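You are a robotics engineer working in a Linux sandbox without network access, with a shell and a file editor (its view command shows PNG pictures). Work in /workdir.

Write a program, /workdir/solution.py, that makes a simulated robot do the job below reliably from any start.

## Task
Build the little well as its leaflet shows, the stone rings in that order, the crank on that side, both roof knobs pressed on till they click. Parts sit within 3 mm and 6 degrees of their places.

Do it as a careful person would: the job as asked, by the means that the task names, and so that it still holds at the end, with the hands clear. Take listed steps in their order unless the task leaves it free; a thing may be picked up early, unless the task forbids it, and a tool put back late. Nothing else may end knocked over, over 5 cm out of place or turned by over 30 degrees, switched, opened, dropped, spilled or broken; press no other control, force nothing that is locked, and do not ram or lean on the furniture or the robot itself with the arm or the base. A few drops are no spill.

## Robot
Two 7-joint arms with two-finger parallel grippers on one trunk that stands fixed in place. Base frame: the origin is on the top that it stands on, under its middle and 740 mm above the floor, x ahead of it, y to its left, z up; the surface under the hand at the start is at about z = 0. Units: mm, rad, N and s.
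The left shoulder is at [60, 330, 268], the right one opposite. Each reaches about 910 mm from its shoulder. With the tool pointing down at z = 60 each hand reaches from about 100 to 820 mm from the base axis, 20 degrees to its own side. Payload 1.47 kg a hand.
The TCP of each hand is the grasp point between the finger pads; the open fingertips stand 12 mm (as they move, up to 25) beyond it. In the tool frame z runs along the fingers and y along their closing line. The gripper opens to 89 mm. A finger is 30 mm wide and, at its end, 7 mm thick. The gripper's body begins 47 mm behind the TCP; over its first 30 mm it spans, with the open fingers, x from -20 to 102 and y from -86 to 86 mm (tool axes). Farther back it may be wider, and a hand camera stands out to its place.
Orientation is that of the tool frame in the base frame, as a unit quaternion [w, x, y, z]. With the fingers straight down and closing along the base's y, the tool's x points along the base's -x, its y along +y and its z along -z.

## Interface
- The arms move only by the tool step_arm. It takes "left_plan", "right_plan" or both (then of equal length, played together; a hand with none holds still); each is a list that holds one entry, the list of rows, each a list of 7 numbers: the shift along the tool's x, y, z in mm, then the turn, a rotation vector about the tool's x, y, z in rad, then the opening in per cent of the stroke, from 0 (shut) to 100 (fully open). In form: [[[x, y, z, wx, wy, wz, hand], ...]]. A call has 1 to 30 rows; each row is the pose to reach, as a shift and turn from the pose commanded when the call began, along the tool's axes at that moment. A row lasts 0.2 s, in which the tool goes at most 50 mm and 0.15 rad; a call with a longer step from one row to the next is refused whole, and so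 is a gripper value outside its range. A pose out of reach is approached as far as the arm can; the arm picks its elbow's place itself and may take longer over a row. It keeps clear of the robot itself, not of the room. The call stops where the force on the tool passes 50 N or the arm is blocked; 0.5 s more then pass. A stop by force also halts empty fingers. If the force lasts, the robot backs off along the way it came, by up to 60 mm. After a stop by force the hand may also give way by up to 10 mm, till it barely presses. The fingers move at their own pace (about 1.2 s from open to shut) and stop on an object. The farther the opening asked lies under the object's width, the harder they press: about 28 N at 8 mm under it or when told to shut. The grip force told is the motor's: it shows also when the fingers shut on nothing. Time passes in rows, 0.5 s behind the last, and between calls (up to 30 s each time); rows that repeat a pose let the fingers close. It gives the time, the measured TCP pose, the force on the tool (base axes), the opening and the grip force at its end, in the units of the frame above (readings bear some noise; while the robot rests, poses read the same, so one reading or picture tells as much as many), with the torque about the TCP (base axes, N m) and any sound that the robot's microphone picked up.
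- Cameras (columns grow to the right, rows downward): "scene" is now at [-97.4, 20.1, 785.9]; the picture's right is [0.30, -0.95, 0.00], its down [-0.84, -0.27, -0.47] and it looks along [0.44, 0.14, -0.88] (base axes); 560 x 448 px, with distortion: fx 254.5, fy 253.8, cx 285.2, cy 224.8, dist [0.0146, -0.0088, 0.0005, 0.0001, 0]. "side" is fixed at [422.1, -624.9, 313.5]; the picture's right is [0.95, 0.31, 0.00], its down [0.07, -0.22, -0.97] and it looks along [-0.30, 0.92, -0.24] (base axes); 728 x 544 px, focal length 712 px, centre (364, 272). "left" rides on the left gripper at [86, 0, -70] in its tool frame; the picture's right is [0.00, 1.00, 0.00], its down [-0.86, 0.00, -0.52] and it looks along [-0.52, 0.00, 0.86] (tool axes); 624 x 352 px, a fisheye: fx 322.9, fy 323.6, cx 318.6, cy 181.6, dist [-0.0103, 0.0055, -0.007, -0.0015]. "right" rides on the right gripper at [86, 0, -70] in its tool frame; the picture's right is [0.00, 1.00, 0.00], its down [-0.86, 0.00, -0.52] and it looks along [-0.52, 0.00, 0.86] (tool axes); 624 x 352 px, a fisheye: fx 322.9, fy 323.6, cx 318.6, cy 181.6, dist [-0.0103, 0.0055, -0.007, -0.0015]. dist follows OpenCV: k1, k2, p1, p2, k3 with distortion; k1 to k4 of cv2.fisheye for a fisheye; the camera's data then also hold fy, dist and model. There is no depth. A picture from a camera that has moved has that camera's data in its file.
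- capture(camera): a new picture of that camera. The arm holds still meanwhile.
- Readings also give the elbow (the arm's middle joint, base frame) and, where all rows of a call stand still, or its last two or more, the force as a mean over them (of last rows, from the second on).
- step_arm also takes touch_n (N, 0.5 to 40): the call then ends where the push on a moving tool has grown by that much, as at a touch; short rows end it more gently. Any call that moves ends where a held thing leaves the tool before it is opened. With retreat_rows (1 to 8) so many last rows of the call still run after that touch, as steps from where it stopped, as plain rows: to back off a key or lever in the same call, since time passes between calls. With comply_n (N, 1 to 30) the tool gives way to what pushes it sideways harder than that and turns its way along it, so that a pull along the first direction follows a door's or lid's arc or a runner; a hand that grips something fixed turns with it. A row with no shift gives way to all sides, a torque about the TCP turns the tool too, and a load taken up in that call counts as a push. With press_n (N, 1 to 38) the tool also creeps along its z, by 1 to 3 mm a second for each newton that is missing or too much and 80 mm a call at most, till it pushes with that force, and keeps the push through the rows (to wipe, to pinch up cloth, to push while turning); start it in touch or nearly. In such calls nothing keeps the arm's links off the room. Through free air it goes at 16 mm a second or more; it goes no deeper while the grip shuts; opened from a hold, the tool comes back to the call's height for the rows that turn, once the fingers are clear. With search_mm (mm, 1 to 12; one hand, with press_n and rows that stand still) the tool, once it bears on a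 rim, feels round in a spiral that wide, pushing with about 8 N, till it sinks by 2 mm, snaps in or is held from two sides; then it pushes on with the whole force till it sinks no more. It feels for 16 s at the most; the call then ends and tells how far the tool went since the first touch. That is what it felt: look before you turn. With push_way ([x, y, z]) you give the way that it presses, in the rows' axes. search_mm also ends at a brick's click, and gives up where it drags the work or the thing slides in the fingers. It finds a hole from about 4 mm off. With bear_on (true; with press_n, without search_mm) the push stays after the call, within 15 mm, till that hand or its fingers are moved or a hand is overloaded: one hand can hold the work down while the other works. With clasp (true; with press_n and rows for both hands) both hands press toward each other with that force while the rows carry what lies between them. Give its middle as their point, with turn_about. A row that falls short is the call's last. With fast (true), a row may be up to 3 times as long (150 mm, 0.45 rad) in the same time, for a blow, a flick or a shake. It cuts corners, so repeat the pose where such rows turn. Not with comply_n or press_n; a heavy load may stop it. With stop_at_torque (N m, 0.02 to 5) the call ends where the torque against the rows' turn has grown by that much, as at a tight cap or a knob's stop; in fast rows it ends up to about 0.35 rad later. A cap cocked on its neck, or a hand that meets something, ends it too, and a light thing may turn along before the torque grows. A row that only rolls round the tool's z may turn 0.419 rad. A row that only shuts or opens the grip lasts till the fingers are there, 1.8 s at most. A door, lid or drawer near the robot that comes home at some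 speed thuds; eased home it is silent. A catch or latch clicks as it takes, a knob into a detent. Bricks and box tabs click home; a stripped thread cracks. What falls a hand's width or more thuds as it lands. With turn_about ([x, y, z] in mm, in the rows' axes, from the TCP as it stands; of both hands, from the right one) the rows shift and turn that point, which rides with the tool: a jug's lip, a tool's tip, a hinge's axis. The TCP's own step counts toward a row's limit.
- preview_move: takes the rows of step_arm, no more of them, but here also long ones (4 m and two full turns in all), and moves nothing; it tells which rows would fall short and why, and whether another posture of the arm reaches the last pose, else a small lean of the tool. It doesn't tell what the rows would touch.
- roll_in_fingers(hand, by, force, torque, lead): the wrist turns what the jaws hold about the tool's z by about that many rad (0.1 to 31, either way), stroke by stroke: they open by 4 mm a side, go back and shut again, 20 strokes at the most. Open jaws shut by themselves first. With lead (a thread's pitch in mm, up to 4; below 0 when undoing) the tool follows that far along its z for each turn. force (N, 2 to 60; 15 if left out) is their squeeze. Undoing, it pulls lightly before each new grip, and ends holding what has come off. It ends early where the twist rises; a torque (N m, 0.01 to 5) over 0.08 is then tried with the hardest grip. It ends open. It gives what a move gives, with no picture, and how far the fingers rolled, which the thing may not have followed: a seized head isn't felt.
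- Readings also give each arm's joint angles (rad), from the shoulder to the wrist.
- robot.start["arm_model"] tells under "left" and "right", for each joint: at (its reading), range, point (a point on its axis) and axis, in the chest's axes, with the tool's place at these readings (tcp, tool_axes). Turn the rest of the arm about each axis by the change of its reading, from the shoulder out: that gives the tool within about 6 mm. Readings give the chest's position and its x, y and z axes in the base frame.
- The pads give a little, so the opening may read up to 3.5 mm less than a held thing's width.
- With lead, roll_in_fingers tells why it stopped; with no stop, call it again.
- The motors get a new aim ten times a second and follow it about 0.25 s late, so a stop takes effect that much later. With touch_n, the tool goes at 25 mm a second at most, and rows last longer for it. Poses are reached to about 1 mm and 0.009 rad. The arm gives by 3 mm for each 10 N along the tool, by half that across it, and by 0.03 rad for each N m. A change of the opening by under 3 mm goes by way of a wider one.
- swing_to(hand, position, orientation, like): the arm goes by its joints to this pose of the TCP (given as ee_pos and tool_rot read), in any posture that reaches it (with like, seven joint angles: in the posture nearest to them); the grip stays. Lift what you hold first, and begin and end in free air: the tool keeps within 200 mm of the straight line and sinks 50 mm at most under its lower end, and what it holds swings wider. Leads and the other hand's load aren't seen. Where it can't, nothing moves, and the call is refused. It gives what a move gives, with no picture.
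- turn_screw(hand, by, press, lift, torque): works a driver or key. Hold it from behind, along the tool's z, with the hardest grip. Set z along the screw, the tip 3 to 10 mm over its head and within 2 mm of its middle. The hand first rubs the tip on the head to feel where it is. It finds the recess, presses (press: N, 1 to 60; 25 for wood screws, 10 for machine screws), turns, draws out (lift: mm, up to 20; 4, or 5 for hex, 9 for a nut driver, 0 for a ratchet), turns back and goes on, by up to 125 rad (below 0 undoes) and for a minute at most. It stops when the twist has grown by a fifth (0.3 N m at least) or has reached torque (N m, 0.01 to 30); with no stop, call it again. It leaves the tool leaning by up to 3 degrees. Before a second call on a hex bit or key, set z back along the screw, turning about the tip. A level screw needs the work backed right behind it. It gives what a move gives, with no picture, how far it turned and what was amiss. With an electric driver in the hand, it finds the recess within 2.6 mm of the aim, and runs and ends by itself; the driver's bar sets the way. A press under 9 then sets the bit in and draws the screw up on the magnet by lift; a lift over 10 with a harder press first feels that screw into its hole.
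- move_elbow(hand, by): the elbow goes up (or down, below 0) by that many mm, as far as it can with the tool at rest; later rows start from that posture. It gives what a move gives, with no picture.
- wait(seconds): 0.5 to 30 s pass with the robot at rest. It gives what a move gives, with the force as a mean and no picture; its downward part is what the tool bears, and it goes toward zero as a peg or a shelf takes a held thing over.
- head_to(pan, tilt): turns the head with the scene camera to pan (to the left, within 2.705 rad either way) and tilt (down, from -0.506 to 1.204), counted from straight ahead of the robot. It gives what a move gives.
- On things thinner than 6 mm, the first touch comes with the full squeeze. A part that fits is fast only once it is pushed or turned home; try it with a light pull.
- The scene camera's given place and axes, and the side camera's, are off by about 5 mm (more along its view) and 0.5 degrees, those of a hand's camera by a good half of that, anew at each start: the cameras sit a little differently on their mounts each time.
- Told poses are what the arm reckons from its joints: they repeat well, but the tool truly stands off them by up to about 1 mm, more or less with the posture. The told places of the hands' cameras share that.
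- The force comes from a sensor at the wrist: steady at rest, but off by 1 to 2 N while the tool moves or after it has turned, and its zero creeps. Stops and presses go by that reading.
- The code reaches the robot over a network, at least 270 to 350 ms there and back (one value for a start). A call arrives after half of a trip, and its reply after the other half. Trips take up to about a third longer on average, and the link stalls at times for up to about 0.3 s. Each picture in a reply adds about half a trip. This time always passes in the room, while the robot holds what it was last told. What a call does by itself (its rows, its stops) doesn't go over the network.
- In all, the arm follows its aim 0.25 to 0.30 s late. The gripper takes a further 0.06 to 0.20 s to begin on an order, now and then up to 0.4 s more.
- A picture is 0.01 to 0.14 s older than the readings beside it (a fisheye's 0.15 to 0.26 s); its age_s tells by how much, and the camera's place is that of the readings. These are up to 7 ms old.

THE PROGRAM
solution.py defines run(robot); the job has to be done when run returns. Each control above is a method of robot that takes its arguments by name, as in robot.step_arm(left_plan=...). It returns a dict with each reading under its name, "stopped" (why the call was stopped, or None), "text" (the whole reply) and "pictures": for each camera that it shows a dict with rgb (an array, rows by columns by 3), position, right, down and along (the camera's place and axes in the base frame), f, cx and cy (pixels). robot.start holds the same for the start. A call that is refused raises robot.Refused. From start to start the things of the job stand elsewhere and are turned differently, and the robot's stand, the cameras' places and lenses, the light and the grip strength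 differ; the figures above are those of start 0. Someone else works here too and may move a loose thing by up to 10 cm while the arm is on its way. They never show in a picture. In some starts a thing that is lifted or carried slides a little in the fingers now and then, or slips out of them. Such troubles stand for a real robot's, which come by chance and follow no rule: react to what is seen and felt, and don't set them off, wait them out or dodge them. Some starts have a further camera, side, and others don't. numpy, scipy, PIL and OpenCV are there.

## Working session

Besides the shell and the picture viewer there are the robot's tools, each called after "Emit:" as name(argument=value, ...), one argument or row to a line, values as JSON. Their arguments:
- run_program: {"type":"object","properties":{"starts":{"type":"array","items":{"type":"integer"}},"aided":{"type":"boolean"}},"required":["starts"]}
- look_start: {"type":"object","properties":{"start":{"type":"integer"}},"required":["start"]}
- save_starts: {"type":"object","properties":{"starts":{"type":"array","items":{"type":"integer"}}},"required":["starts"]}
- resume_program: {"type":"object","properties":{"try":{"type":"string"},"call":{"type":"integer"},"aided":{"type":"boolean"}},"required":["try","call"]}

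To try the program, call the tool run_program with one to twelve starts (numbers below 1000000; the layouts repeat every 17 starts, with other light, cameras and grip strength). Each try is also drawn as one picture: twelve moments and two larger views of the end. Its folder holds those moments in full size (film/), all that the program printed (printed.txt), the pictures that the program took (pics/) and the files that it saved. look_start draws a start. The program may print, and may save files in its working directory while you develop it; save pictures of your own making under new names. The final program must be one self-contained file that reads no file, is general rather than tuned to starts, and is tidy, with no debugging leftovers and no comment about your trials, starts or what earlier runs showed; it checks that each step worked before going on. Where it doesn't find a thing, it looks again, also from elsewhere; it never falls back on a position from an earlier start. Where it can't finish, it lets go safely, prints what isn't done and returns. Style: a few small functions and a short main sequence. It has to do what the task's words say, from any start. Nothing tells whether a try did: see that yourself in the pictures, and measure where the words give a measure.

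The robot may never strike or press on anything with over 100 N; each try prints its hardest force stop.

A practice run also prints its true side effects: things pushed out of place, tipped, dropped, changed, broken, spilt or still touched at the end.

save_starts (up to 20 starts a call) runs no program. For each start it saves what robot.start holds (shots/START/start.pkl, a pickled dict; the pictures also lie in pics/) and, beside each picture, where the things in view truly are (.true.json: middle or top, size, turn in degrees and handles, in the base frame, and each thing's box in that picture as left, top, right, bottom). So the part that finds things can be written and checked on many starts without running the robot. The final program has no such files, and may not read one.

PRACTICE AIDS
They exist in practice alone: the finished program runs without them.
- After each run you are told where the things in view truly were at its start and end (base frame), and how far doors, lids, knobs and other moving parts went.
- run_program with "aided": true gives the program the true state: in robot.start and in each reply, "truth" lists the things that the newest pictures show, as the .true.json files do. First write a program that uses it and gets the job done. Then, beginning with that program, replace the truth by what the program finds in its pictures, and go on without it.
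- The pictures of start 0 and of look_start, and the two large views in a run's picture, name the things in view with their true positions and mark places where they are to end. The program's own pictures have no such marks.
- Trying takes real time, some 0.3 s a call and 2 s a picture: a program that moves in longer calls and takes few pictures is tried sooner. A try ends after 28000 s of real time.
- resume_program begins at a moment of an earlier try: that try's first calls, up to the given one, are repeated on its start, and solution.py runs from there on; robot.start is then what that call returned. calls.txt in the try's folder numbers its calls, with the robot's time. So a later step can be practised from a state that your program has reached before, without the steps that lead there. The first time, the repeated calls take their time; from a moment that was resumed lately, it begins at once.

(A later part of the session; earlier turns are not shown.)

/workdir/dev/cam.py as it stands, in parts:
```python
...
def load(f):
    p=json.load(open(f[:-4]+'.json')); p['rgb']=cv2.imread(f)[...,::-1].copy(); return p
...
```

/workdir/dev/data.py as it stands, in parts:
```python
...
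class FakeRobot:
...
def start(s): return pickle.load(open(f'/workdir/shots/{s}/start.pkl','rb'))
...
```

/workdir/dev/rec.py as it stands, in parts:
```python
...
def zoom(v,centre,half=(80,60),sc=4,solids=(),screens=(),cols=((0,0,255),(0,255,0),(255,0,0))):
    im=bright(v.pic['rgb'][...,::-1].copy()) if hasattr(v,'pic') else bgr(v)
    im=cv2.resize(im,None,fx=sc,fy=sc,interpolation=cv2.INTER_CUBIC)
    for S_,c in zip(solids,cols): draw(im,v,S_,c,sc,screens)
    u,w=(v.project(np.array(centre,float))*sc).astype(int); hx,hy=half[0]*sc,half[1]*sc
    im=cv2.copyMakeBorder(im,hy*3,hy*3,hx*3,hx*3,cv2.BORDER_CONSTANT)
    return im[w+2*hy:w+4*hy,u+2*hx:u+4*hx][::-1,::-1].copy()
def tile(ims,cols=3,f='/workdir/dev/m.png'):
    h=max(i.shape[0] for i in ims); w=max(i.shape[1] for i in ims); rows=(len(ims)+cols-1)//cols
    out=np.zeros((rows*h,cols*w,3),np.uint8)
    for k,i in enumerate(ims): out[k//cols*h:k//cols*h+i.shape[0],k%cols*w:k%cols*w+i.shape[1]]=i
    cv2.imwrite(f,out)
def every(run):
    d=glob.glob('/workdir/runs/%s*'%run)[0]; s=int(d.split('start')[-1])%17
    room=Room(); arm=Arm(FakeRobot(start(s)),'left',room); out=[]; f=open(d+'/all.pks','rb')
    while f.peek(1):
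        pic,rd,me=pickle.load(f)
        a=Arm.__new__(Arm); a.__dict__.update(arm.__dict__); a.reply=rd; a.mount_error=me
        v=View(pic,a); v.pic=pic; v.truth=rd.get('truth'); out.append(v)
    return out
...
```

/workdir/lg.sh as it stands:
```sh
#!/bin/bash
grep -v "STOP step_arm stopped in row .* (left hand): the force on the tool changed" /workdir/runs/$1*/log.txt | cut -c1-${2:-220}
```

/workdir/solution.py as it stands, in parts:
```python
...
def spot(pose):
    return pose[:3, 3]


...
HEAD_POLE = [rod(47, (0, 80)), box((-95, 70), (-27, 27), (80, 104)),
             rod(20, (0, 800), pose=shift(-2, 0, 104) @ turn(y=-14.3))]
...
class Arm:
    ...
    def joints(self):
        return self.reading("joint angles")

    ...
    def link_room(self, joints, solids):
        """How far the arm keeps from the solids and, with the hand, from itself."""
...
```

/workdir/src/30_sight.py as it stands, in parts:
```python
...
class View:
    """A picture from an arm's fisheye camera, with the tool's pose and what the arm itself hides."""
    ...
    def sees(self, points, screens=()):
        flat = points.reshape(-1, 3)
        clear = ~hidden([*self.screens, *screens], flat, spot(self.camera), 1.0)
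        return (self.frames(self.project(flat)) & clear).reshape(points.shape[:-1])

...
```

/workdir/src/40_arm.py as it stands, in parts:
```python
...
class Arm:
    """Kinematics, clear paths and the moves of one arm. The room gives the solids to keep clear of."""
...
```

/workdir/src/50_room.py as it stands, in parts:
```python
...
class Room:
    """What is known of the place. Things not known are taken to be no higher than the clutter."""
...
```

```bash
cd /workdir/dev; export OMP_NUM_THREADS=1 OPENBLAS_NUM_THREADS=1; python3 - <<'P'
from rec import *
import collections
d=pickle.load(open('/workdir/runs/021_start1/probe.pkl','rb')); print(type(d),len(d)); 
print(collections.Counter(re.sub(r'[-\d.]+','N',str(x[-1]))[:400] for x in d).most_common(6))
V=every('025_start80')
for v in V[-3:]: print(spot(v.tool),v.tool[:3,:3].round(2).tolist(),v.arm.joints,v.arm.opening,v.arm.link_room(v.arm.joints[None],HEAD_POLE) if 0 else '')
print(V[-1].arm.limits)
P
tail -22 ../runs/025_start80/calls.txt | tr '\n' ';'; ls; grep -n "def run" -A40 ../runs/021_start1/solution.py | tail -50
```

```text
<class 'list'> 450
[('{\'stopped\': None, \'text\': "left hand would fall short: row N (row N: the arm would meet the robot\'s body; short by N mm and N rad; no clear posture reaches the last pose from here)", \'left hand would fall short\': "row N (row N: the arm would meet the robot\'s body; short by N mm and N rad; no clear posture reaches the last pose from here)", \'truth\': [{\'name\': \'grey stone ring\', \'centre\': [N, N, N],', 266), ("{'stopped': None, 'text': 'left hand would fall short: row N (row N: joint N at its end (N is at the shoulder); short by N mm and N rad; no clear posture reaches the last pose from here)', 'left hand would fall short': 'row N (row N: joint N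 at its end (N is at the shoulder); short by N mm and N rad; no clear posture reaches the last pose from here)', 'truth': [{'name': 'grey stone ring', 'centre'", 65), ('{\'stopped\': None, \'text\': "left hand would fall short: row N, N (row N: the arm would meet the robot\'s body; short by N mm and N rad; no clear posture reaches the last pose from here)", \'left hand would fall short\': "row N, N (row N: the arm would meet the robot\'s body; short by N mm and N rad; no clear posture reaches the last pose from here)", \'truth\': [{\'name\': \'grey stone ring\', \'centre\': [N, ', 29), ('{\'stopped\': None, \'text\': "left hand would fall short: row N (row N: the arm would meet the robot\'s body; short by N mm and N rad; no clear posture reaches the last pose from here; it does with the tool turned by [N, N, N] rad about the base axes)", \'left hand would fall short\': "row N (row N: the arm would meet the robot\'s body; short by N mm and N rad; no clear posture reaches the last pose from', 23), ("{'stopped': None, 'text': 'every row is in reach', 'every row is in reach': '', 'truth': [{'name': 'grey stone ring', 'centre': [N, N, N], 'size': [N, N, N], 'yaw': N, 'tilt': N, 'foot_top_z': [N, N]}, {'name': 'cream stone ring', 'centre': [N, N, N], 'size': [N, N, N], 'yaw': N, 'tilt': N, 'foot_top_z': [N, N]}, {'name': 'grey stone ring', 'centre': [N, N, N], 'size': [N, N, N], 'yaw': N, 'tilt':", 16), ("{'stopped': None, 'text': 'left hand would fall short: row N (row N: joint N, N at its end (N is at the shoulder); short by N mm and N rad; no clear posture reaches the last pose from here)', 'left hand would fall short': 'row N (row N: joint N, N at its end (N is at the shoulder); short by N mm and N rad; no clear posture reaches the last pose from here)', 'truth': [{'name':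 'grey stone ring', 'c", 16)]
[161.3 335.6 100.6] [[0.85, 0.0, -0.53], [0.0, -1.0, -0.0], [-0.53, 0.0, -0.85]] [-0.03 -0.63  0.01  2.98 -0.01  1.35 -0.02] 68.0 
[162.  335.9  28.3] [[0.85, 0.0, -0.53], [0.0, -1.0, -0.0], [-0.53, 0.0, -0.85]] [-0.03 -0.3   0.01  3.04 -0.02  0.96 -0.02] 68.0 
[162.1 335.9  28.4] [[0.85, 0.0, -0.53], [0.0, -1.0, -0.0], [-0.53, 0.0, -0.85]] [-0.03 -0.3   0.01  3.04 -0.02  0.96 -0.02] 53.7 
[[-2.92  2.92]
 [-2.02  2.06]
 [-2.92  2.92]
 [-0.05  3.16]
 [-2.92  2.92]
 [-1.66  3.11]
 [-2.92  2.92]]
89 197.1 s step_arm;90 199.2 s step_arm;91 203.3 s swing_to;92 205.1 s swing_to;93 206.7 s swing_to;94 209.2 s step_arm;95 213.2 s swing_to;96 214.2 s step_arm;97 214.5 s capture;98 216.2 s step_arm;99 220.1 s step_arm;100 220.3 s capture;101 222.8 s step_arm;102 223.1 s capture;103 224.4 s step_arm;104 225.5 s step_arm;105 226.5 s step_arm;106 227.6 s step_arm;107 228.7 s step_arm;108 229.8 s step_arm;109 230.9 s step_arm;110 231.9 s step_arm;armfit.py
boundary.pkl
cache_cal0.pkl
cache_cal1.pkl
cache_cal10.pkl
cache_cal11.pkl
cache_cal12.pkl
cache_cal13.pkl
cache_cal14.pkl
cache_cal15.pkl
cache_cal16.pkl
cache_cal2.pkl
cache_cal3.pkl
cache_cal4.pkl
cache_cal5.pkl
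cache_cal6.pkl
cache_cal7.pkl
cache_cal8.pkl
cache_cal9.pkl
cam.py
d1.py
d2.py
data.py
dims.py
drops.py
dry.py
dryall.sh
e1.py
ed.py
kin.py
lib0.py
lib1.py
log.py
m.png
mont.py
o1.txt
o2.txt
o3.txt
ortho.py
p1.json
pairs.pkl
pl.py
plan.py
rec.py
refine.py
res.pkl
sheet.py
src_0610
src_before_general
state.py
summ.py
summ.txt
t1.py
t2.py
t3.py
t4.py
t5.py
t6.py
t7.py
t8.py
t9.py
t_collect.py
t_noise.py
t_probe.py
tints.pkl
u1.py
u2.py
u3.py
u4.py
u5.py
u6.py
v1.py
v10.py
v11.py
v12.py
v13.py
v2.py
v3.py
v4.py
v5.py
v6.py
v7.py
v7b.py
v8.py
v9.py
w1.py
w10.py
w11.py
w12.py
w13.py
w2.py
w3.py
w4.py
w5.py
w6.py
w7.py
w8.py
w9.py
x1.py
x2.py
x3.py
x4.py
x5.py
y1.py
y2.py
y3.py
y4.py
y5.py
1337:def run(robot):
1338-    room = Room()
1339-    arm = Arm(robot, "left", room)
1340-    steps = RESUME(arm, room)
1341-    try:
1342-        if not steps:
1343-            room.wall = 13 + arm.leftmost()
1344-            park(Arm(robot, "right", room), room)
1345-            survey(arm, room)
1346-            steps = read_steps(arm, room)
1347-            log('wall', room.wall, 'base', untwist(room.base.pose), len(room.views))
1348-        while steps:
1349-            DEV('step', arm, room, steps)
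1350-            fit_part(arm, room, *steps[0])
1351-            steps.pop(0)
1352-    except Trouble as trouble:
1353-        print(f"Not done: {trouble}; left to fit: {', '.join(name for name, _ in steps) or 'all'}")
1354-        log('FAILED', str(trouble))
1355-    log('END', arm.reply['clock'], time.process_time())
1356-
1357-
1358-import pickle
1359-def log(*a): pass
1360:def run(robot):
1361-    room = Room(); arm = Arm(robot, "left", room); room.wall = 900
1362-    park(Arm(robot, "right", room), room)
1363-    dice = np.random.default_rng(1); out = []
1364-    for yaw0 in (120, 180, 240):
1365-      arm.travel([shift(330, 250, 330) @ turn(z=yaw0) @ DOWN])
1366-      for k in range(150):
1367-        pole = k % 3 == 2
1368-        phi = dice.uniform(10, 80) if pole else dice.uniform(-85, 30)
1369-        frame = shift(*((0, 0, 0) if pole else arm.foot)) @ turn(z=phi)
1370-        z = dice.choice([12, 25, 60, 100, 140]); lean = dice.choice([0, 8, 16, 24, 32]); yaw = yaw0 + dice.uniform(-100, 100)
1371-        R = turn(z=yaw) @ turn(y=lean * (1 if np.cos(np.radians(yaw - phi)) > 0 else -1)) @ DOWN
1372-        a = shift(*moved(frame, (290, 0, z))) @ R; b = shift(*moved(frame, (50, 0, z))) @ R
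1373-        grip = float(dice.choice([17, 33, 76]))
1374-        rows = [[*s[:3].tolist(), *np.radians(s[3:]).tolist(), grip] for s in (untwist(inv(arm.aim) @ p) for p in (a, b))]
1375-        try: r = robot.preview_move(left_plan=[rows])
1376-        except robot.Refused as e: r = {'text': 'REFUSED ' + str(e)}
1377-        out.append((pole, a, b, grip, {x: y for x, y in r.items() if x != 'pictures'}))
1378-        if k < 4: print(r.keys(), r['text'][:400])
1379-    pickle.dump(out, open('probe.pkl', 'wb'))
1380-
```

```bash
cd /workdir; ./lg.sh 025_start73 170 | sed -n '/^hold cream ring/,$p' | head -24; echo; ./lg.sh 025_start83 200 | sed -n '/STEP 4/,$p' | grep -v "^    truth \(grey\|cream\|red\|gas\)" | head -120 | cut -c1-150 | grep -n "STEP\|TROUBLE\|find\|truth \|hold .* cost\|set down\|check\|INDUCED\|look"
```

```text
hold cream ring cost 76.44 ready True lean 32.00 [ 2.43  0.65 28.64]
look cream ring 0.46 [0.05 1.29 0.  ] other 0.46 [162.66 347.41   0.     0.     0.     0.  ]
between 0.48 of 0.51 1.00 [-1.23 -0.13 -0.01] hold [ 45.61  -6.   159.07]
shut 53.10 spin -0.00
    truth-mine in tool [ 1.23 -0.21  1.19] yaw  tilt 41
hold firm 0.16 [-0.75  1.23  1.46] slid 0.26 [ 1.37 -8.37 -8.93] SLID
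base 0.60 0.82 [-0.12  0.42  0.29  0.02]
insert [0. 0.] short 57.52 of 34 foot [2.54 0.8 ]
    truth-mine in tool [-0.11 -0.63  6.08] yaw  tilt 49
    truth-mine in tool [ 0.29 -0.37  4.72] yaw  tilt 49
hold firm 0.25 [-0.93 -0.32  1.66] slid 0.29 [ 2.46 -6.44  2.94] 
insert [0. 0.] short 56.68 of 34 foot [-0.83  0.06]
    truth-mine in tool [1.08 0.32 5.76] yaw  tilt 45
    truth-mine in tool [0.96 0.27 5.71] yaw  tilt 45
hold firm 0.22 [-1.59 -0.58  0.72] slid 0.28 [ 1.64 -2.23  4.56] 
insert [0.9 0. ] short 55.68 of 34 foot [ 0.39 -0.55]
    truth-mine in tool [1.15 0.16 5.72] yaw  tilt 41
    truth-mine in tool [0.54 0.05 5.34] yaw  tilt 41
hold firm 0.17 [-0.15  0.86  0.55] slid 0.24 [ 3.99 -5.21  7.28] SLID
insert [-0.9  0. ] short 54.58 of 34 foot [-0.17  0.7 ]
    truth-mine in tool [ 1.49 -0.32  5.44] yaw  tilt 39
    truth-mine in tool [ 0.89 -0.63  5.94] yaw  tilt 39
hold firm 0.17 [ 0.47 -0.21  1.34] slid 0.24 [ 1.3  -2.45  8.06] SLID
insert [0.  0.9] short 53.78 of 34 foot [-0.11 -0.34]

1:== STEP 4 pail clock 282.50 cpu 65.39 call 130
3:hold pail cost 10.84 ready True lean 8.00 [-0.94  0.   36.83]
4:look pail 0.32 [ 1.67 -1.68 10.76] other 0.33 [283.29  77.82   0.     0.     0.   -19.5 ]
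6:hold pail cost 9.91 ready True lean 8.00 [-0.94  0.   36.83]
7:look pail 0.32 [-0.53  0.31 -1.02] other 0.32 [282.82  78.32   0.     0.     0.   161.16]
10:INDUCED DROP pail lifted [282.   79.3 109. ]
11:TROUBLE the pail slipped out of the fingers 310.30 [282.3  79.1 109.1]
12:find pail  0 0.00 None
14:find pail  1 0.28 [281.19  78.42   0.     0.     0.   -11.25]
15:    truth toy pail [282.  79.  17.] -19.00 0
17:hold pail cost 10.49 ready True lean 8.00 [ 0.94  0.   36.83]
18:look pail 0.32 [  0.66   0.4  -13.09] other 0.32 [281.89  78.75   0.     0.     0.   -18.62]
26:check 0.46 1.46 [-0.57 -0.39 -0.85 -0.8  -1.5  -4.69]
27:== STEP 5 post clock 373.70 cpu 91.97 call 175
30:hold post cost 2.65 ready True lean 0.00 [ -0.     0.   116.92]
31:look post 0.43 [-0.09  0.16 -0.23] other 0.43 [305.59 361.03   0.     0.     0.     8.1 ]
39:check 0.53 1.76 [-0.47  0.65  0.23  0.03 -0.33  0.29]
40:== STEP 6 post clock 422.20 cpu 98.64 call 201
42:hold post cost 4.37 ready True lean 0.00 [ -0.     0.   116.92]
43:look post 0.43 [-0.03 -0.08  0.11] other 0.44 [305.54 360.94   0.     0.     0.     8.25]
72:check 0.44 1.77 [-0.54  0.09  0.63 -0.09 -0.21  0.78]
73:== STEP 7 windlass clock 502.10 cpu 104.55 call 255
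75:hold windlass cost 1.55 ready True lean 0.00 [-0.    0.   26.99]
76:look windlass 0.50 [ 0.18 -0.02  0.22] other 0.50 [ 412.04  238.69    0.     -0.     -0.   -118.38]
79:INDUCED DROP windlass lifted [411.7 238.9  99.5]
80:TROUBLE the windlass slipped out of the fingers 522.50 [411.9 238.9  99.2]
81:find windlass  0 0.00 None
83:find windlass  1 0.30 [377.68 256.24   0.     0.     0.    74.28]
84:    truth windlass [368. 248.  11.] -106.00 119
86:hold windlass cost 7.87 ready True lean 0.00 [-0.    0.   26.99]
87:look windlass 0.29 [-0.39  0.15 -0.05] other 0.31 [ 373.36  257.97    2.15  -24.99   30.19 -102.66]
99:check 0.45 1.36 [-0.3  -0.12  0.66 -0.01 -0.13 -0.13]
100:== STEP 8 beam clock 599.60 cpu 126.32 call 302
102:hold beam cost 3.38 ready True lean 0.00 [ 0.   -0.   26.99]
103:look beam 0.65 [-0.44 -0.24 -0.06] other 0.65 [491.97 204.54   0.     0.     0.    89.91]
117:check 0.64 1.61 [ 0.14 -1.29  0.16 -1.83  0.13  0.12]
118:== STEP 9 roof clock 649.70 cpu 131.03 call 332
120:hold roof cost 10.23 ready True lean 8.00 [ 0.73 -0.   55.31]
```

```bash
cd /workdir; cat > lf.sh <<'E'
#!/bin/bash
# ./lf.sh RUN FROMPATTERN : short log
./lg.sh $1 ${3:-150} | sed -n "/$2/,\$p" | grep -v "truth \(grey\|cream\|red\|gas\)\|^offer\|^base\|^  roof\|^  post\|^refused\|^find .* 0.00 None\|STOP step_arm stopped in row .* held"
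E
chmod +x lf.sh; ./lf.sh 025_start83 "STEP 10" | head -24; echo; ./lf.sh 025_start72 "STEP 11" | grep -v "truth-mine" | head -50
```

```text
== STEP 10 knob clock 705.00 cpu 137.77 call 362
hold knob cost 6.50 ready True lean 8.00 [-0.81 -0.81 29.83]
look knob 0.50 [-0.6  -0.22  0.  ] other 0.50 [139.32 -18.65   0.     0.     0.     0.  ]
between 0.42 of 0.56 1.00 [ 0.18  0.32 -0.  ] hold [  3.14   7.58 -44.93]
shut 14.40 spin 0.00
INDUCED DROP knob mid [183.6  -1.7 139.2]
  TEXT heard: thud
TROUBLE the knob slipped out of the fingers 736.70 [269.5  93.8 231.1]
find knob  1 0.08 [340.96 353.17  30.5    0.53  88.88  -0.54]
hunch knob 2 0.31 [135.62  37.89   0.     0.     0.     0.  ]
find knob  2 0.40 [130.8   36.65   0.     0.     0.     0.  ]
    truth roof knob [163. 320.   9.] 5.00 0
    truth roof knob [132.  35.   7.] -121.00 84
hold knob cost 5.66 ready True lean 8.00 [-0.99  0.57 29.83]
look knob 0.31 [ 0.26 -0.52  0.  ] other 0.29 [139.21  32.12   0.     0.     0.     0.  ]
between 0.36 of 0.35 1.00 [ 1.5  -0.97 -0.01] hold [ -10.47   -2.8  -149.68]
shut 14.80 spin -0.00
    truth-mine in tool [-0.74 -0.72  1.8 ] yaw  tilt 84
    truth-mine in tool [-0.86  0.44  2.31] yaw  tilt 84
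hold firm 0.23 [-1.61 -0.68 -0.16] slid 0.30 [ 1.88  1.78 -1.68] SLID
hold firm 0.33 [ 0.19  0.38 -0.08] slid 0.38 [ 4.   -7.11 -1.75] 
insert [0. 0.] short 0.01 of 7 foot [0.73 0.1 ]
check 0.28 1.19 [-2.77 -3.39 -0.78  0.14  0.24  0.  ]
TROUBLE the knob doesn't sit right 806.10 [304.2 250.4 219.5]

== STEP 11 knob clock 771.30 cpu 148.57 call 414
hold knob cost 126.06 ready False lean 66.00 [-22.92   0.    11.01]
look knob 0.26 [ 0.   -1.19  0.  ] other 0.30 [295.47  33.92   7.1   78.32  62.96 -78.32]
hold knob cost 80.32 ready False lean 32.00 [-19.96   0.    21.8 ]
look knob 0.26 [ 0.    1.42 -0.  ] other 0.32 [298.1   24.53   0.     0.     0.     0.  ]
hold knob cost 7.05 ready True lean 8.00 [-0.57 -0.99 29.83]
look knob 0.15 [ 0.51  3.42 -0.  ] other 0.36 [294.99  21.49   0.     0.     0.     0.  ]
between 0.25 of 0.44 1.00 [1.3  1.76 0.02] hold [  -9.42   -3.9  -134.73]
shut 14.30 spin 0.00
TROUBLE the knob slipped out of the fingers 819.90 [295.9  20.2 101.8]
hunch knob 1 0.43 [ 291.     21.73    0.     -0.     -0.   -105.  ]
find knob  1 0.50 [294.62  18.08   0.     0.     0.     0.  ]
    truth roof knob [306. 252. 173.] -134.00 0
    truth roof knob [292.  22.   7.] -133.00 87
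hold knob cost 5.73 ready True lean 8.00 [ 0.99  0.57 29.83]
look knob 0.31 [0.17 2.32 0.  ] other 0.42 [298.4   14.51   7.1  -99.68  43.1   99.68]
hold knob cost 119.57 ready False lean 56.00 [ 16.33 -16.33  13.87]
look knob 0.39 [-0.36 -0.02  0.  ] other 0.36 [295.15  20.33   0.     0.     0.     0.  ]
between 0.51 of 0.49 1.00 [-0.14 -0.14 -0.  ] hold [  38.02   17.54 -125.99]
shut 14.30 spin -0.00
hold firm 0.61 [ 0.69  1.2  -0.17] slid 0.63 [-0.74  1.51 -0.48] 
TROUBLE found no clear way 859.30 [289.3  25.2 102.1]
hold firm 0.61 [ 0.02  0.04 -0.13] slid 0.63 [-1.18  1.24 -0.42] 
TROUBLE found no clear way 859.30 [289.3  25.2 102.1]
hold firm 0.62 [-0.05 -0.   -0.05] slid 0.63 [-1.17  1.16 -0.14] 
TROUBLE found no clear way 859.30 [289.3  25.2 102.1]
hold firm 0.61 [-0.03 -0.01 -0.02] slid 0.62 [-1.11  1.12 -0.11] 
TROUBLE found no clear way 859.30 [289.3  25.2 102.1]
hold firm 0.60 [-0.02  0.01  0.  ] slid 0.62 [-1.14  1.17 -0.13] 
TROUBLE found no clear way 859.30 [289.3  25.2 102.1]
hold firm 0.62 [-0.02  0.   -0.04] slid 0.63 [-1.1   1.12 -0.12] 
INDUCED DROP knob mid [309.8  -5.8 109.8]
TROUBLE the knob slipped out of the fingers 871.30 [321.2 -37.2 101.7]
hunch knob 1 0.49 [334.1  -66.38   0.     0.     0.     0.  ]
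find knob  1 0.44 [334.75 -67.12   0.     0.     0.     0.  ]
    truth roof knob [306. 252. 173.] -134.00 0
    truth roof knob [336. -67.   7.] -70.00 84
hold knob cost 5.79 ready True lean 8.00 [ 1.1   0.3  29.83]
look knob 0.34 [1.84 0.08 0.  ] other 0.32 [340.41 -68.95   0.     0.     0.     0.  ]
between 0.32 of 0.42 1.00 [ 1.24  0.76 -0.01] hold [-11.51   1.52 164.63]
shut 18.00 spin -0.00
hold firm 0.26 [-0.58  0.42 -0.03] slid 0.26 [-3.49  2.68  2.4 ] 
hold firm 0.28 [ 0.69 -0.32 -0.1 ] slid 0.30 [ 1.2  -0.39 -3.45] 
insert [0. 0.] short 6.25 of 7 foot [ 0.71 -0.61]
hold firm 0.30 [0.52 0.37 0.03] slid 0.30 [ 0.62 -0.03  0.49] 
insert [0. 0.] short 6.00 of 7 foot [-0.11  0.15]
hold firm 0.26 [-0.75  0.06 -0.07] slid 0.32 [-1.03  0.08 -6.78] 
insert [0.9 0. ] short 6.52 of 7 foot [-0.22  0.42]
hold firm 0.32 [ 0.01 -0.28 -0.03] slid 0.32 [-0.77  0.81 -0.35] 
insert [-0.9  0. ] short 5.51 of 7 foot [ 0.24 -0.61]
```

```bash
cd /workdir; ./lf.sh 025_start75 "STEP 4" | head -16; echo; ./lf.sh 025_start76 "STEP 11" | awk '/^insert|^hold firm|truth-mine/{n++; if(n>9) next} /TROUBLE/{n=0} {print}' | head -52; echo; ./lf.sh 025_start77 "STEP 10" | grep -v "^insert\|^hold firm" | awk '/truth-mine/{n++; if(n>1) next} !/truth-mine/{n=0} {print}' | head -44
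```

```text
== STEP 4 pail clock 303.10 cpu 79.39 call 137
hold pail cost 15.48 ready True lean 16.00 [-0.71 -0.26 38.16]
look pail 0.49 [0.61 0.8  1.92] other 0.43 [438.33 -53.47   0.     0.     0.   170.05]
between 0.61 of 0.60 1.00 [0.39 0.29 0.51] hold [ 13.39 -12.07  95.25]
shut 20.50 spin -0.00
INDUCED DROP pail lifted [438.2 -54.1 109.8]
TROUBLE the pail slipped out of the fingers 323.20 [438.3 -54.5 109.9]
hunch pail 1 0.23 [ 540.99   -6.99   80.2   122.23    4.7  -127.66]
find pail  1 0.16 [520.62 -10.93  69.93  -6.03 -41.22   6.23]
hunch pail 2 0.27 [484.18 -20.43  37.42  -5.16  44.5    9.59]
find pail  2 0.18 [506.91  51.64  67.97 -20.83  37.51 -40.15]
hunch pail 3 0.27 [ 318.58 -221.15    9.6   -58.46   75.55   58.46]
find pail  3 0.32 [ 349.61 -225.01    9.6   125.71    3.4  -125.71]
    truth toy pail [389. -65.  10.] -102.00 92
hold pail cost 87.09 ready False lean 40.00 [-19.05   0.    21.95]
look pail 0.23 [ 0.   -1.24  0.  ] other 0.28 [ 311.03 -231.81    9.6    -1.64   89.99    1.64]

== STEP 11 knob clock 777.40 cpu 192.25 call 406
hold knob cost 85.13 ready False lean 40.00 [-21.55   0.    19.33]
look knob 0.29 [ 0.    0.34 -0.  ] other 0.27 [ 428.9 -102.3    0.     0.     0.     0. ]
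between 0.22 of 0.32 1.00 [ 0.   -0.35  0.  ] hold [ 20.02  47.22 -42.94]
TROUBLE the knob isn't between the fingers 792.40 [433.8 -96.9  29. ]
hold knob cost 84.98 ready False lean 40.00 [-21.55   0.    19.33]
look knob 0.15 [ 0.   -2.26  0.  ] other 0.34 [ 427.39 -104.12    0.      0.      0.      0.  ]
hold knob cost 5.12 ready True lean 8.00 [-0.81  0.81 29.83]
look knob 0.24 [-1.57  0.65  0.  ] other 0.44 [ 421.2  -104.61    0.      0.      0.      0.  ]
between 0.43 of 0.58 1.00 [-0.86  0.84  0.01] hold [0. 8. 0.]
shut 16.80 spin -0.00
    truth-mine in tool [-6.23  0.13  2.2 ] yaw  tilt 84
    truth-mine in tool [-6.34  0.34  2.6 ] yaw  tilt 84
hold firm 0.29 [-1.79  0.83  0.03] slid 0.30 [-2.95  0.55  4.95] 
hold firm 0.39 [-0.82 -0.26  0.05] slid 0.41 [-2.28  1.15  3.63] 
insert [0. 0.] short 7.16 of 7 foot [ 0.11 -0.41]
    truth-mine in tool [-3.45 -0.62  2.01] yaw  tilt 84
    truth-mine in tool [-3.18 -0.63  2.25] yaw  tilt 84
hold firm 0.27 [ 0.28 -0.42  0.  ] slid 0.26 [-1.61  1.92  1.49] 
insert [0. 0.] short 7.27 of 7 foot [ 0.07 -0.13]
TROUBLE the knob didn't go in 912.70 [302.2 148.9 216. ]
    truth-mine in tool [-2.36 -0.17  1.02] yaw  tilt 83
hold firm 0.29 [ 0.02 -0.   -0.01] slid 0.32 [-1.73  1.93 -5.99] 
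set down knob [266.33 -39.28  -0.5 ] tilt 0.00 4.20
hold knob cost 4.65 ready True lean 8.00 [-0.81  0.81 29.83]
look knob 0.40 [ 0.14 -0.26  0.  ] other 0.41 [266.61 -39.44   0.     0.     0.     0.  ]
between 0.49 of 0.54 1.00 [-0.81  0.75  0.01] hold [-1.05  7.95 14.98]
shut 14.40 spin 0.00
    truth-mine in tool [-3.61 -0.62  2.19] yaw  tilt 83
    truth-mine in tool [-3.35 -0.28  2.53] yaw  tilt 83
hold firm 0.31 [ 1.24 -0.33 -0.02] slid 0.35 [-0.95  2.92  0.07] 
hold firm 0.29 [-0.22  0.35  0.13] slid 0.29 [-0.   -0.48  3.9 ] 
insert [0. 0.] short 8.04 of 7 foot [ 0.26 -0.19]
    truth-mine in tool [-3.8  -0.64  1.97] yaw  tilt 83
    truth-mine in tool [-3.39 -0.29  1.27] yaw  tilt 83
TROUBLE the knob didn't go in 1042.40 [307.  146.4 215.3]
    truth-mine in tool [-4.11 -0.35  0.99] yaw  tilt 82
hold firm 0.32 [-0.09 -0.22 -0.1 ] slid 0.33 [-1.14  1.08 -0.96] 
set down knob [268.33 -41.51  -0.5 ] tilt 0.00 4.72
hold knob cost 4.93 ready True lean 8.00 [ 0.99 -0.57 29.83]
look knob 0.47 [-1.46 -1.18  0.  ] other 0.47 [269.84 -40.35   0.     0.     0.     0.  ]
between 0.46 of 0.57 1.00 [-1.33  0.75 -0.01] hold [ -10.47   -2.8  -149.68]
shut 14.40 spin 0.00
    truth-mine in tool [-6.93 -0.21  1.88] yaw  tilt 85
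    truth-mine in tool [-6.54  0.02  1.93] yaw  tilt 85
hold firm 0.30 [-2.01 -0.6   0.1 ] slid 0.32 [-2.54  0.32  1.4 ] 
hold firm 0.25 [-0.24  0.1   0.08] slid 0.25 [-0.76  0.98  4.9 ] 
insert [0. 0.] short 6.35 of 7 foot [ 0.82 -0.55]
    truth-mine in tool [-3.78  0.33  2.51] yaw  tilt 85
    truth-mine in tool [-4.51 -0.16  2.31] yaw  tilt 84
TROUBLE the knob didn't go in 1170.60 [305.3 147.3 214.6]
    truth-mine in tool [-4.68  0.31  1.88] yaw  tilt 84

== STEP 10 knob clock 789.80 cpu 177.12 call 399
hold knob cost 4.04 ready True lean 0.00 [-0.   -0.   27.98]
look knob 0.42 [-1.5   0.23  0.  ] other 0.42 [ 153.27 -142.78    0.      0.      0.      0.  ]
between 0.48 of 0.45 1.00 [-0.76 -0.03 -0.01] hold [ -0.  -0. -15.]
shut 14.50 spin -0.00
INDUCED DROP knob brought [254.6 200.5 215.8]
TROUBLE the knob slipped out of the fingers 822.40 [254.7 200.2 215.9]
hunch knob 1 0.48 [255.72 201.96 164.26   0.51  -0.86 -89.75]
find knob  1 0.51 [255.43 201.48 164.14   0.06   0.2  -89.75]
    truth roof knob [138.  66.   9.] 52.00 0
    truth roof knob [256. 202. 175.] -9.00 0
hold knob cost 4.79 ready True lean 0.00 [ 0.    0.   27.98]
look knob 0.37 [-0.37 -0.18  0.  ] other 0.38 [137.33  65.01   0.     0.     0.     0.  ]
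between 0.53 of 0.43 1.00 [-0.09  0.05  0.  ] hold [ 0.  0. 90.]
shut 14.50 spin -0.00
    truth-mine in tool [ 1.2  -0.03 -0.28] yaw  tilt 1
  TEXT heard: snap
    truth-mine in tool [ 1.11 -0.41  0.29] yaw  tilt 1
TROUBLE the knob didn't go in 938.30 [254.9 199.9 223.3]
    truth-mine in tool [ 1.53 -0.1   0.23] yaw  tilt 1
set down knob [255.21 -91.52  -0.5 ] tilt 0.00 5.82
hold knob cost 50.50 ready False lean 0.00 [ 0.    0.   27.98]
look knob 0.50 [0.9  0.99 0.  ] other 0.50 [256.21 -92.41   0.     0.     0.     0.  ]
between 0.49 of 0.60 1.00 [0.12 0.   0.01] hold [  -0.   -0. -180.]
shut 14.50 spin 0.00
    truth-mine in tool [ 0.34 -0.04  0.42] yaw  tilt 0
set down knob [255.21 -91.52  -0.5 ] tilt 0.00 3.12
hold knob cost 50.48 ready False lean 0.00 [ 0.    0.   27.98]
look knob 0.51 [0.11 0.41 0.  ] other 0.52 [255.66 -91.62   0.     0.     0.     0.  ]
between 0.51 of 0.59 1.00 [-0.2  -0.12  0.01] hold [  -0.   -0. -180.]
shut 14.50 spin 0.00
    truth-mine in tool [0.44 0.06 0.22] yaw  tilt 0
set down knob [255.21 -91.52  -0.5 ] tilt 0.00 3.09
hold knob cost 50.45 ready False lean 0.00 [ 0.    0.   27.98]
look knob 0.51 [0.38 0.05 0.  ] other 0.51 [255.27 -91.91   0.    -0.    -0.   -90.  ]
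between 0.49 of 0.58 1.00 [ 0.05 -0.2  -0.  ] hold [  -0.   -0. -180.]
shut 14.50 spin -0.00
    truth-mine in tool [ 0.24 -0.14  0.12] yaw  tilt 0
set down knob [255.21 -91.52  -0.5 ] tilt 0.00 3.08
hold knob cost 50.44 ready False lean 0.00 [ 0.    0.   27.98]
look knob 0.51 [0.49 0.05 0.  ] other 0.51 [255.26 -92.01   0.    -0.    -0.   -90.  ]
between 0.52 of 0.58 1.00 [-0.18 -0.28  0.01] hold [  -0.   -0. -180.]
shut 14.50 spin 0.00
    truth-mine in tool [ 0.6   0.46 -0.18] yaw  tilt 0
```

```bash
cd /workdir/dev; export OMP_NUM_THREADS=1 OPENBLAS_NUM_THREADS=1; cat > y6.py <<'P'
from rec import *
# collect views of lying knobs / pails with truth
out=[]
for d in sorted(glob.glob('/workdir/runs/025*')):
    run=d.split('/')[-1]; prev=None
    for k,v in enumerate(every(run)):
        for t in v.truth or []:
            if t['name'] in('roof knob','toy pail') and t['tilt']>45 and v.sees(np.array([t['centre']],float))[0]:
                far=norm(spot(v.camera)-t['centre']); held=norm(spot(v.tool)-t['centre'])<35 and t['centre'][2]>25
                out.append((run,k,t['name'],far,held,t))
pickle.dump(out,open('lying.pkl','wb'))
import collections
print(collections.Counter((r[4:],n,'held' if h else 'near' if f<140 else 'mid' if f<215 else 'far') for r,k,n,f,h,t in out)); print(out[0][-1])
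P
python3 y6.py; cat > y7.py <<'P'
from rec import *
L=pickle.load(open('lying.pkl','rb')); ims=[]; cache={}
seen=set()
for run,k,n,far,held,t in L:
    key=(run,tuple(np.round(np.array(t['centre'])/15)),'near' if far<140 else 'mid')
    if n!='roof knob' or held or far>215 or key in seen: continue
    seen.add(key)
    if run not in cache: cache={run:every(run)}
    v=cache[run][k]; h=int(far<140)*14+22; im=zoom(v,t['centre'],(h,h),7 if h==22 else 4); im=cv2.resize(im,(260,260)); cv2.putText(im,'%s/%d %.0f'%(run[-2:],k,far),(5,20),0,0.6,(0,255,255),2); ims.append(im)
print(len(ims)); tile(ims[:28],7)
P
python3 y7.py
```

```text
Counter({('start76', 'roof knob', 'held'): 189, ('start78', 'roof knob', 'held'): 43, ('start72', 'roof knob', 'held'): 30, ('start76', 'roof knob', 'near'): 15, ('start72', 'roof knob', 'far'): 11, ('start78', 'roof knob', 'mid'): 11, ('start76', 'roof knob', 'mid'): 9, ('start75', 'toy pail', 'far'): 7, ('start69', 'roof knob', 'far'): 6, ('start72', 'roof knob', 'mid'): 6, ('start72', 'roof knob', 'near'): 6, ('start78', 'roof knob', 'near'): 5, ('start83', 'roof knob', 'mid'): 4, ('start83', 'roof knob', 'held'): 3, ('start76', 'roof knob', 'far'): 2, ('start78', 'roof knob', 'far'): 2, ('start83', 'roof knob', 'far'): 2, ('start83', 'roof knob', 'near'): 2})
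{'name': 'roof knob', 'centre': [361.0, 700.0, 7.0], 'size': [15.0, 15.0, 18.0], 'yaw': 68.0, 'tilt': 116, 'foot_top_z': [-6.0, 21.0]}bash:  8135 Killed                     python3 y7.py
```

View /workdir/dev/m.png

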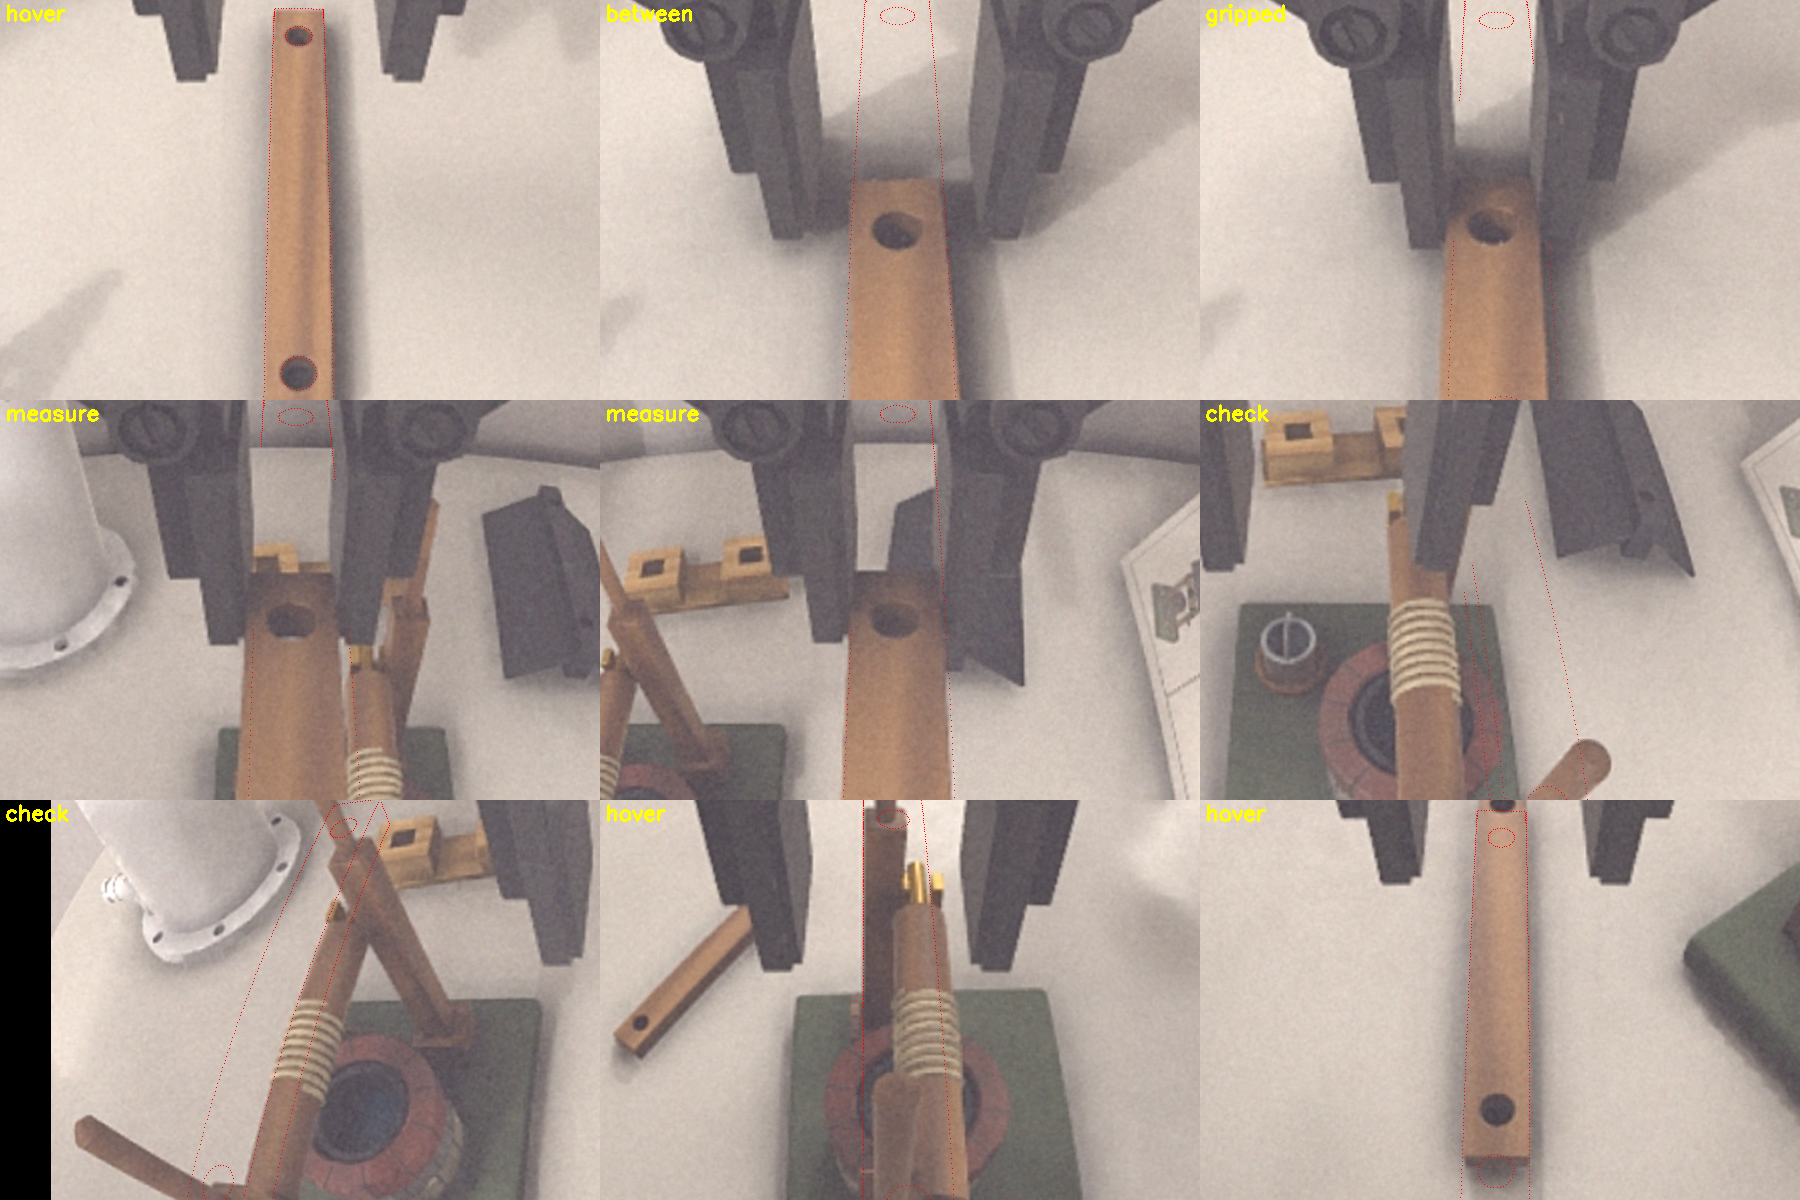

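```bash
cd /workdir/dev; export OMP_NUM_THREADS=1 OPENBLAS_NUM_THREADS=1; cat >> rec.py <<'P'
class Lazy:
    """views of a run, made on demand"""
    def __init__(s,run):
        d=glob.glob('/workdir/runs/%s*'%run)[0]; n=int(d.split('start')[-1])%17
        s.arm=Arm(FakeRobot(start(n)),'left',Room()); s.f=open(d+'/all.pks','rb'); s.at=[]; s.rd=[]
        while s.f.peek(1):
            s.at.append(s.f.tell()); s.rd.append(pickle.load(s.f)[1])
    def __len__(s): return len(s.at)
    def __getitem__(s,k):
        s.f.seek(s.at[k]); pic,rd,me=pickle.load(s.f)
        a=Arm.__new__(Arm); a.__dict__.update(s.arm.__dict__); a.reply=rd; a.mount_error=me
        v=View(pic,a); v.pic=pic; v.truth=rd.get('truth'); return v
P
sed -i 's/every(run)/Lazy(run)/' y7.py; python3 y7.py
```

```text
23
```

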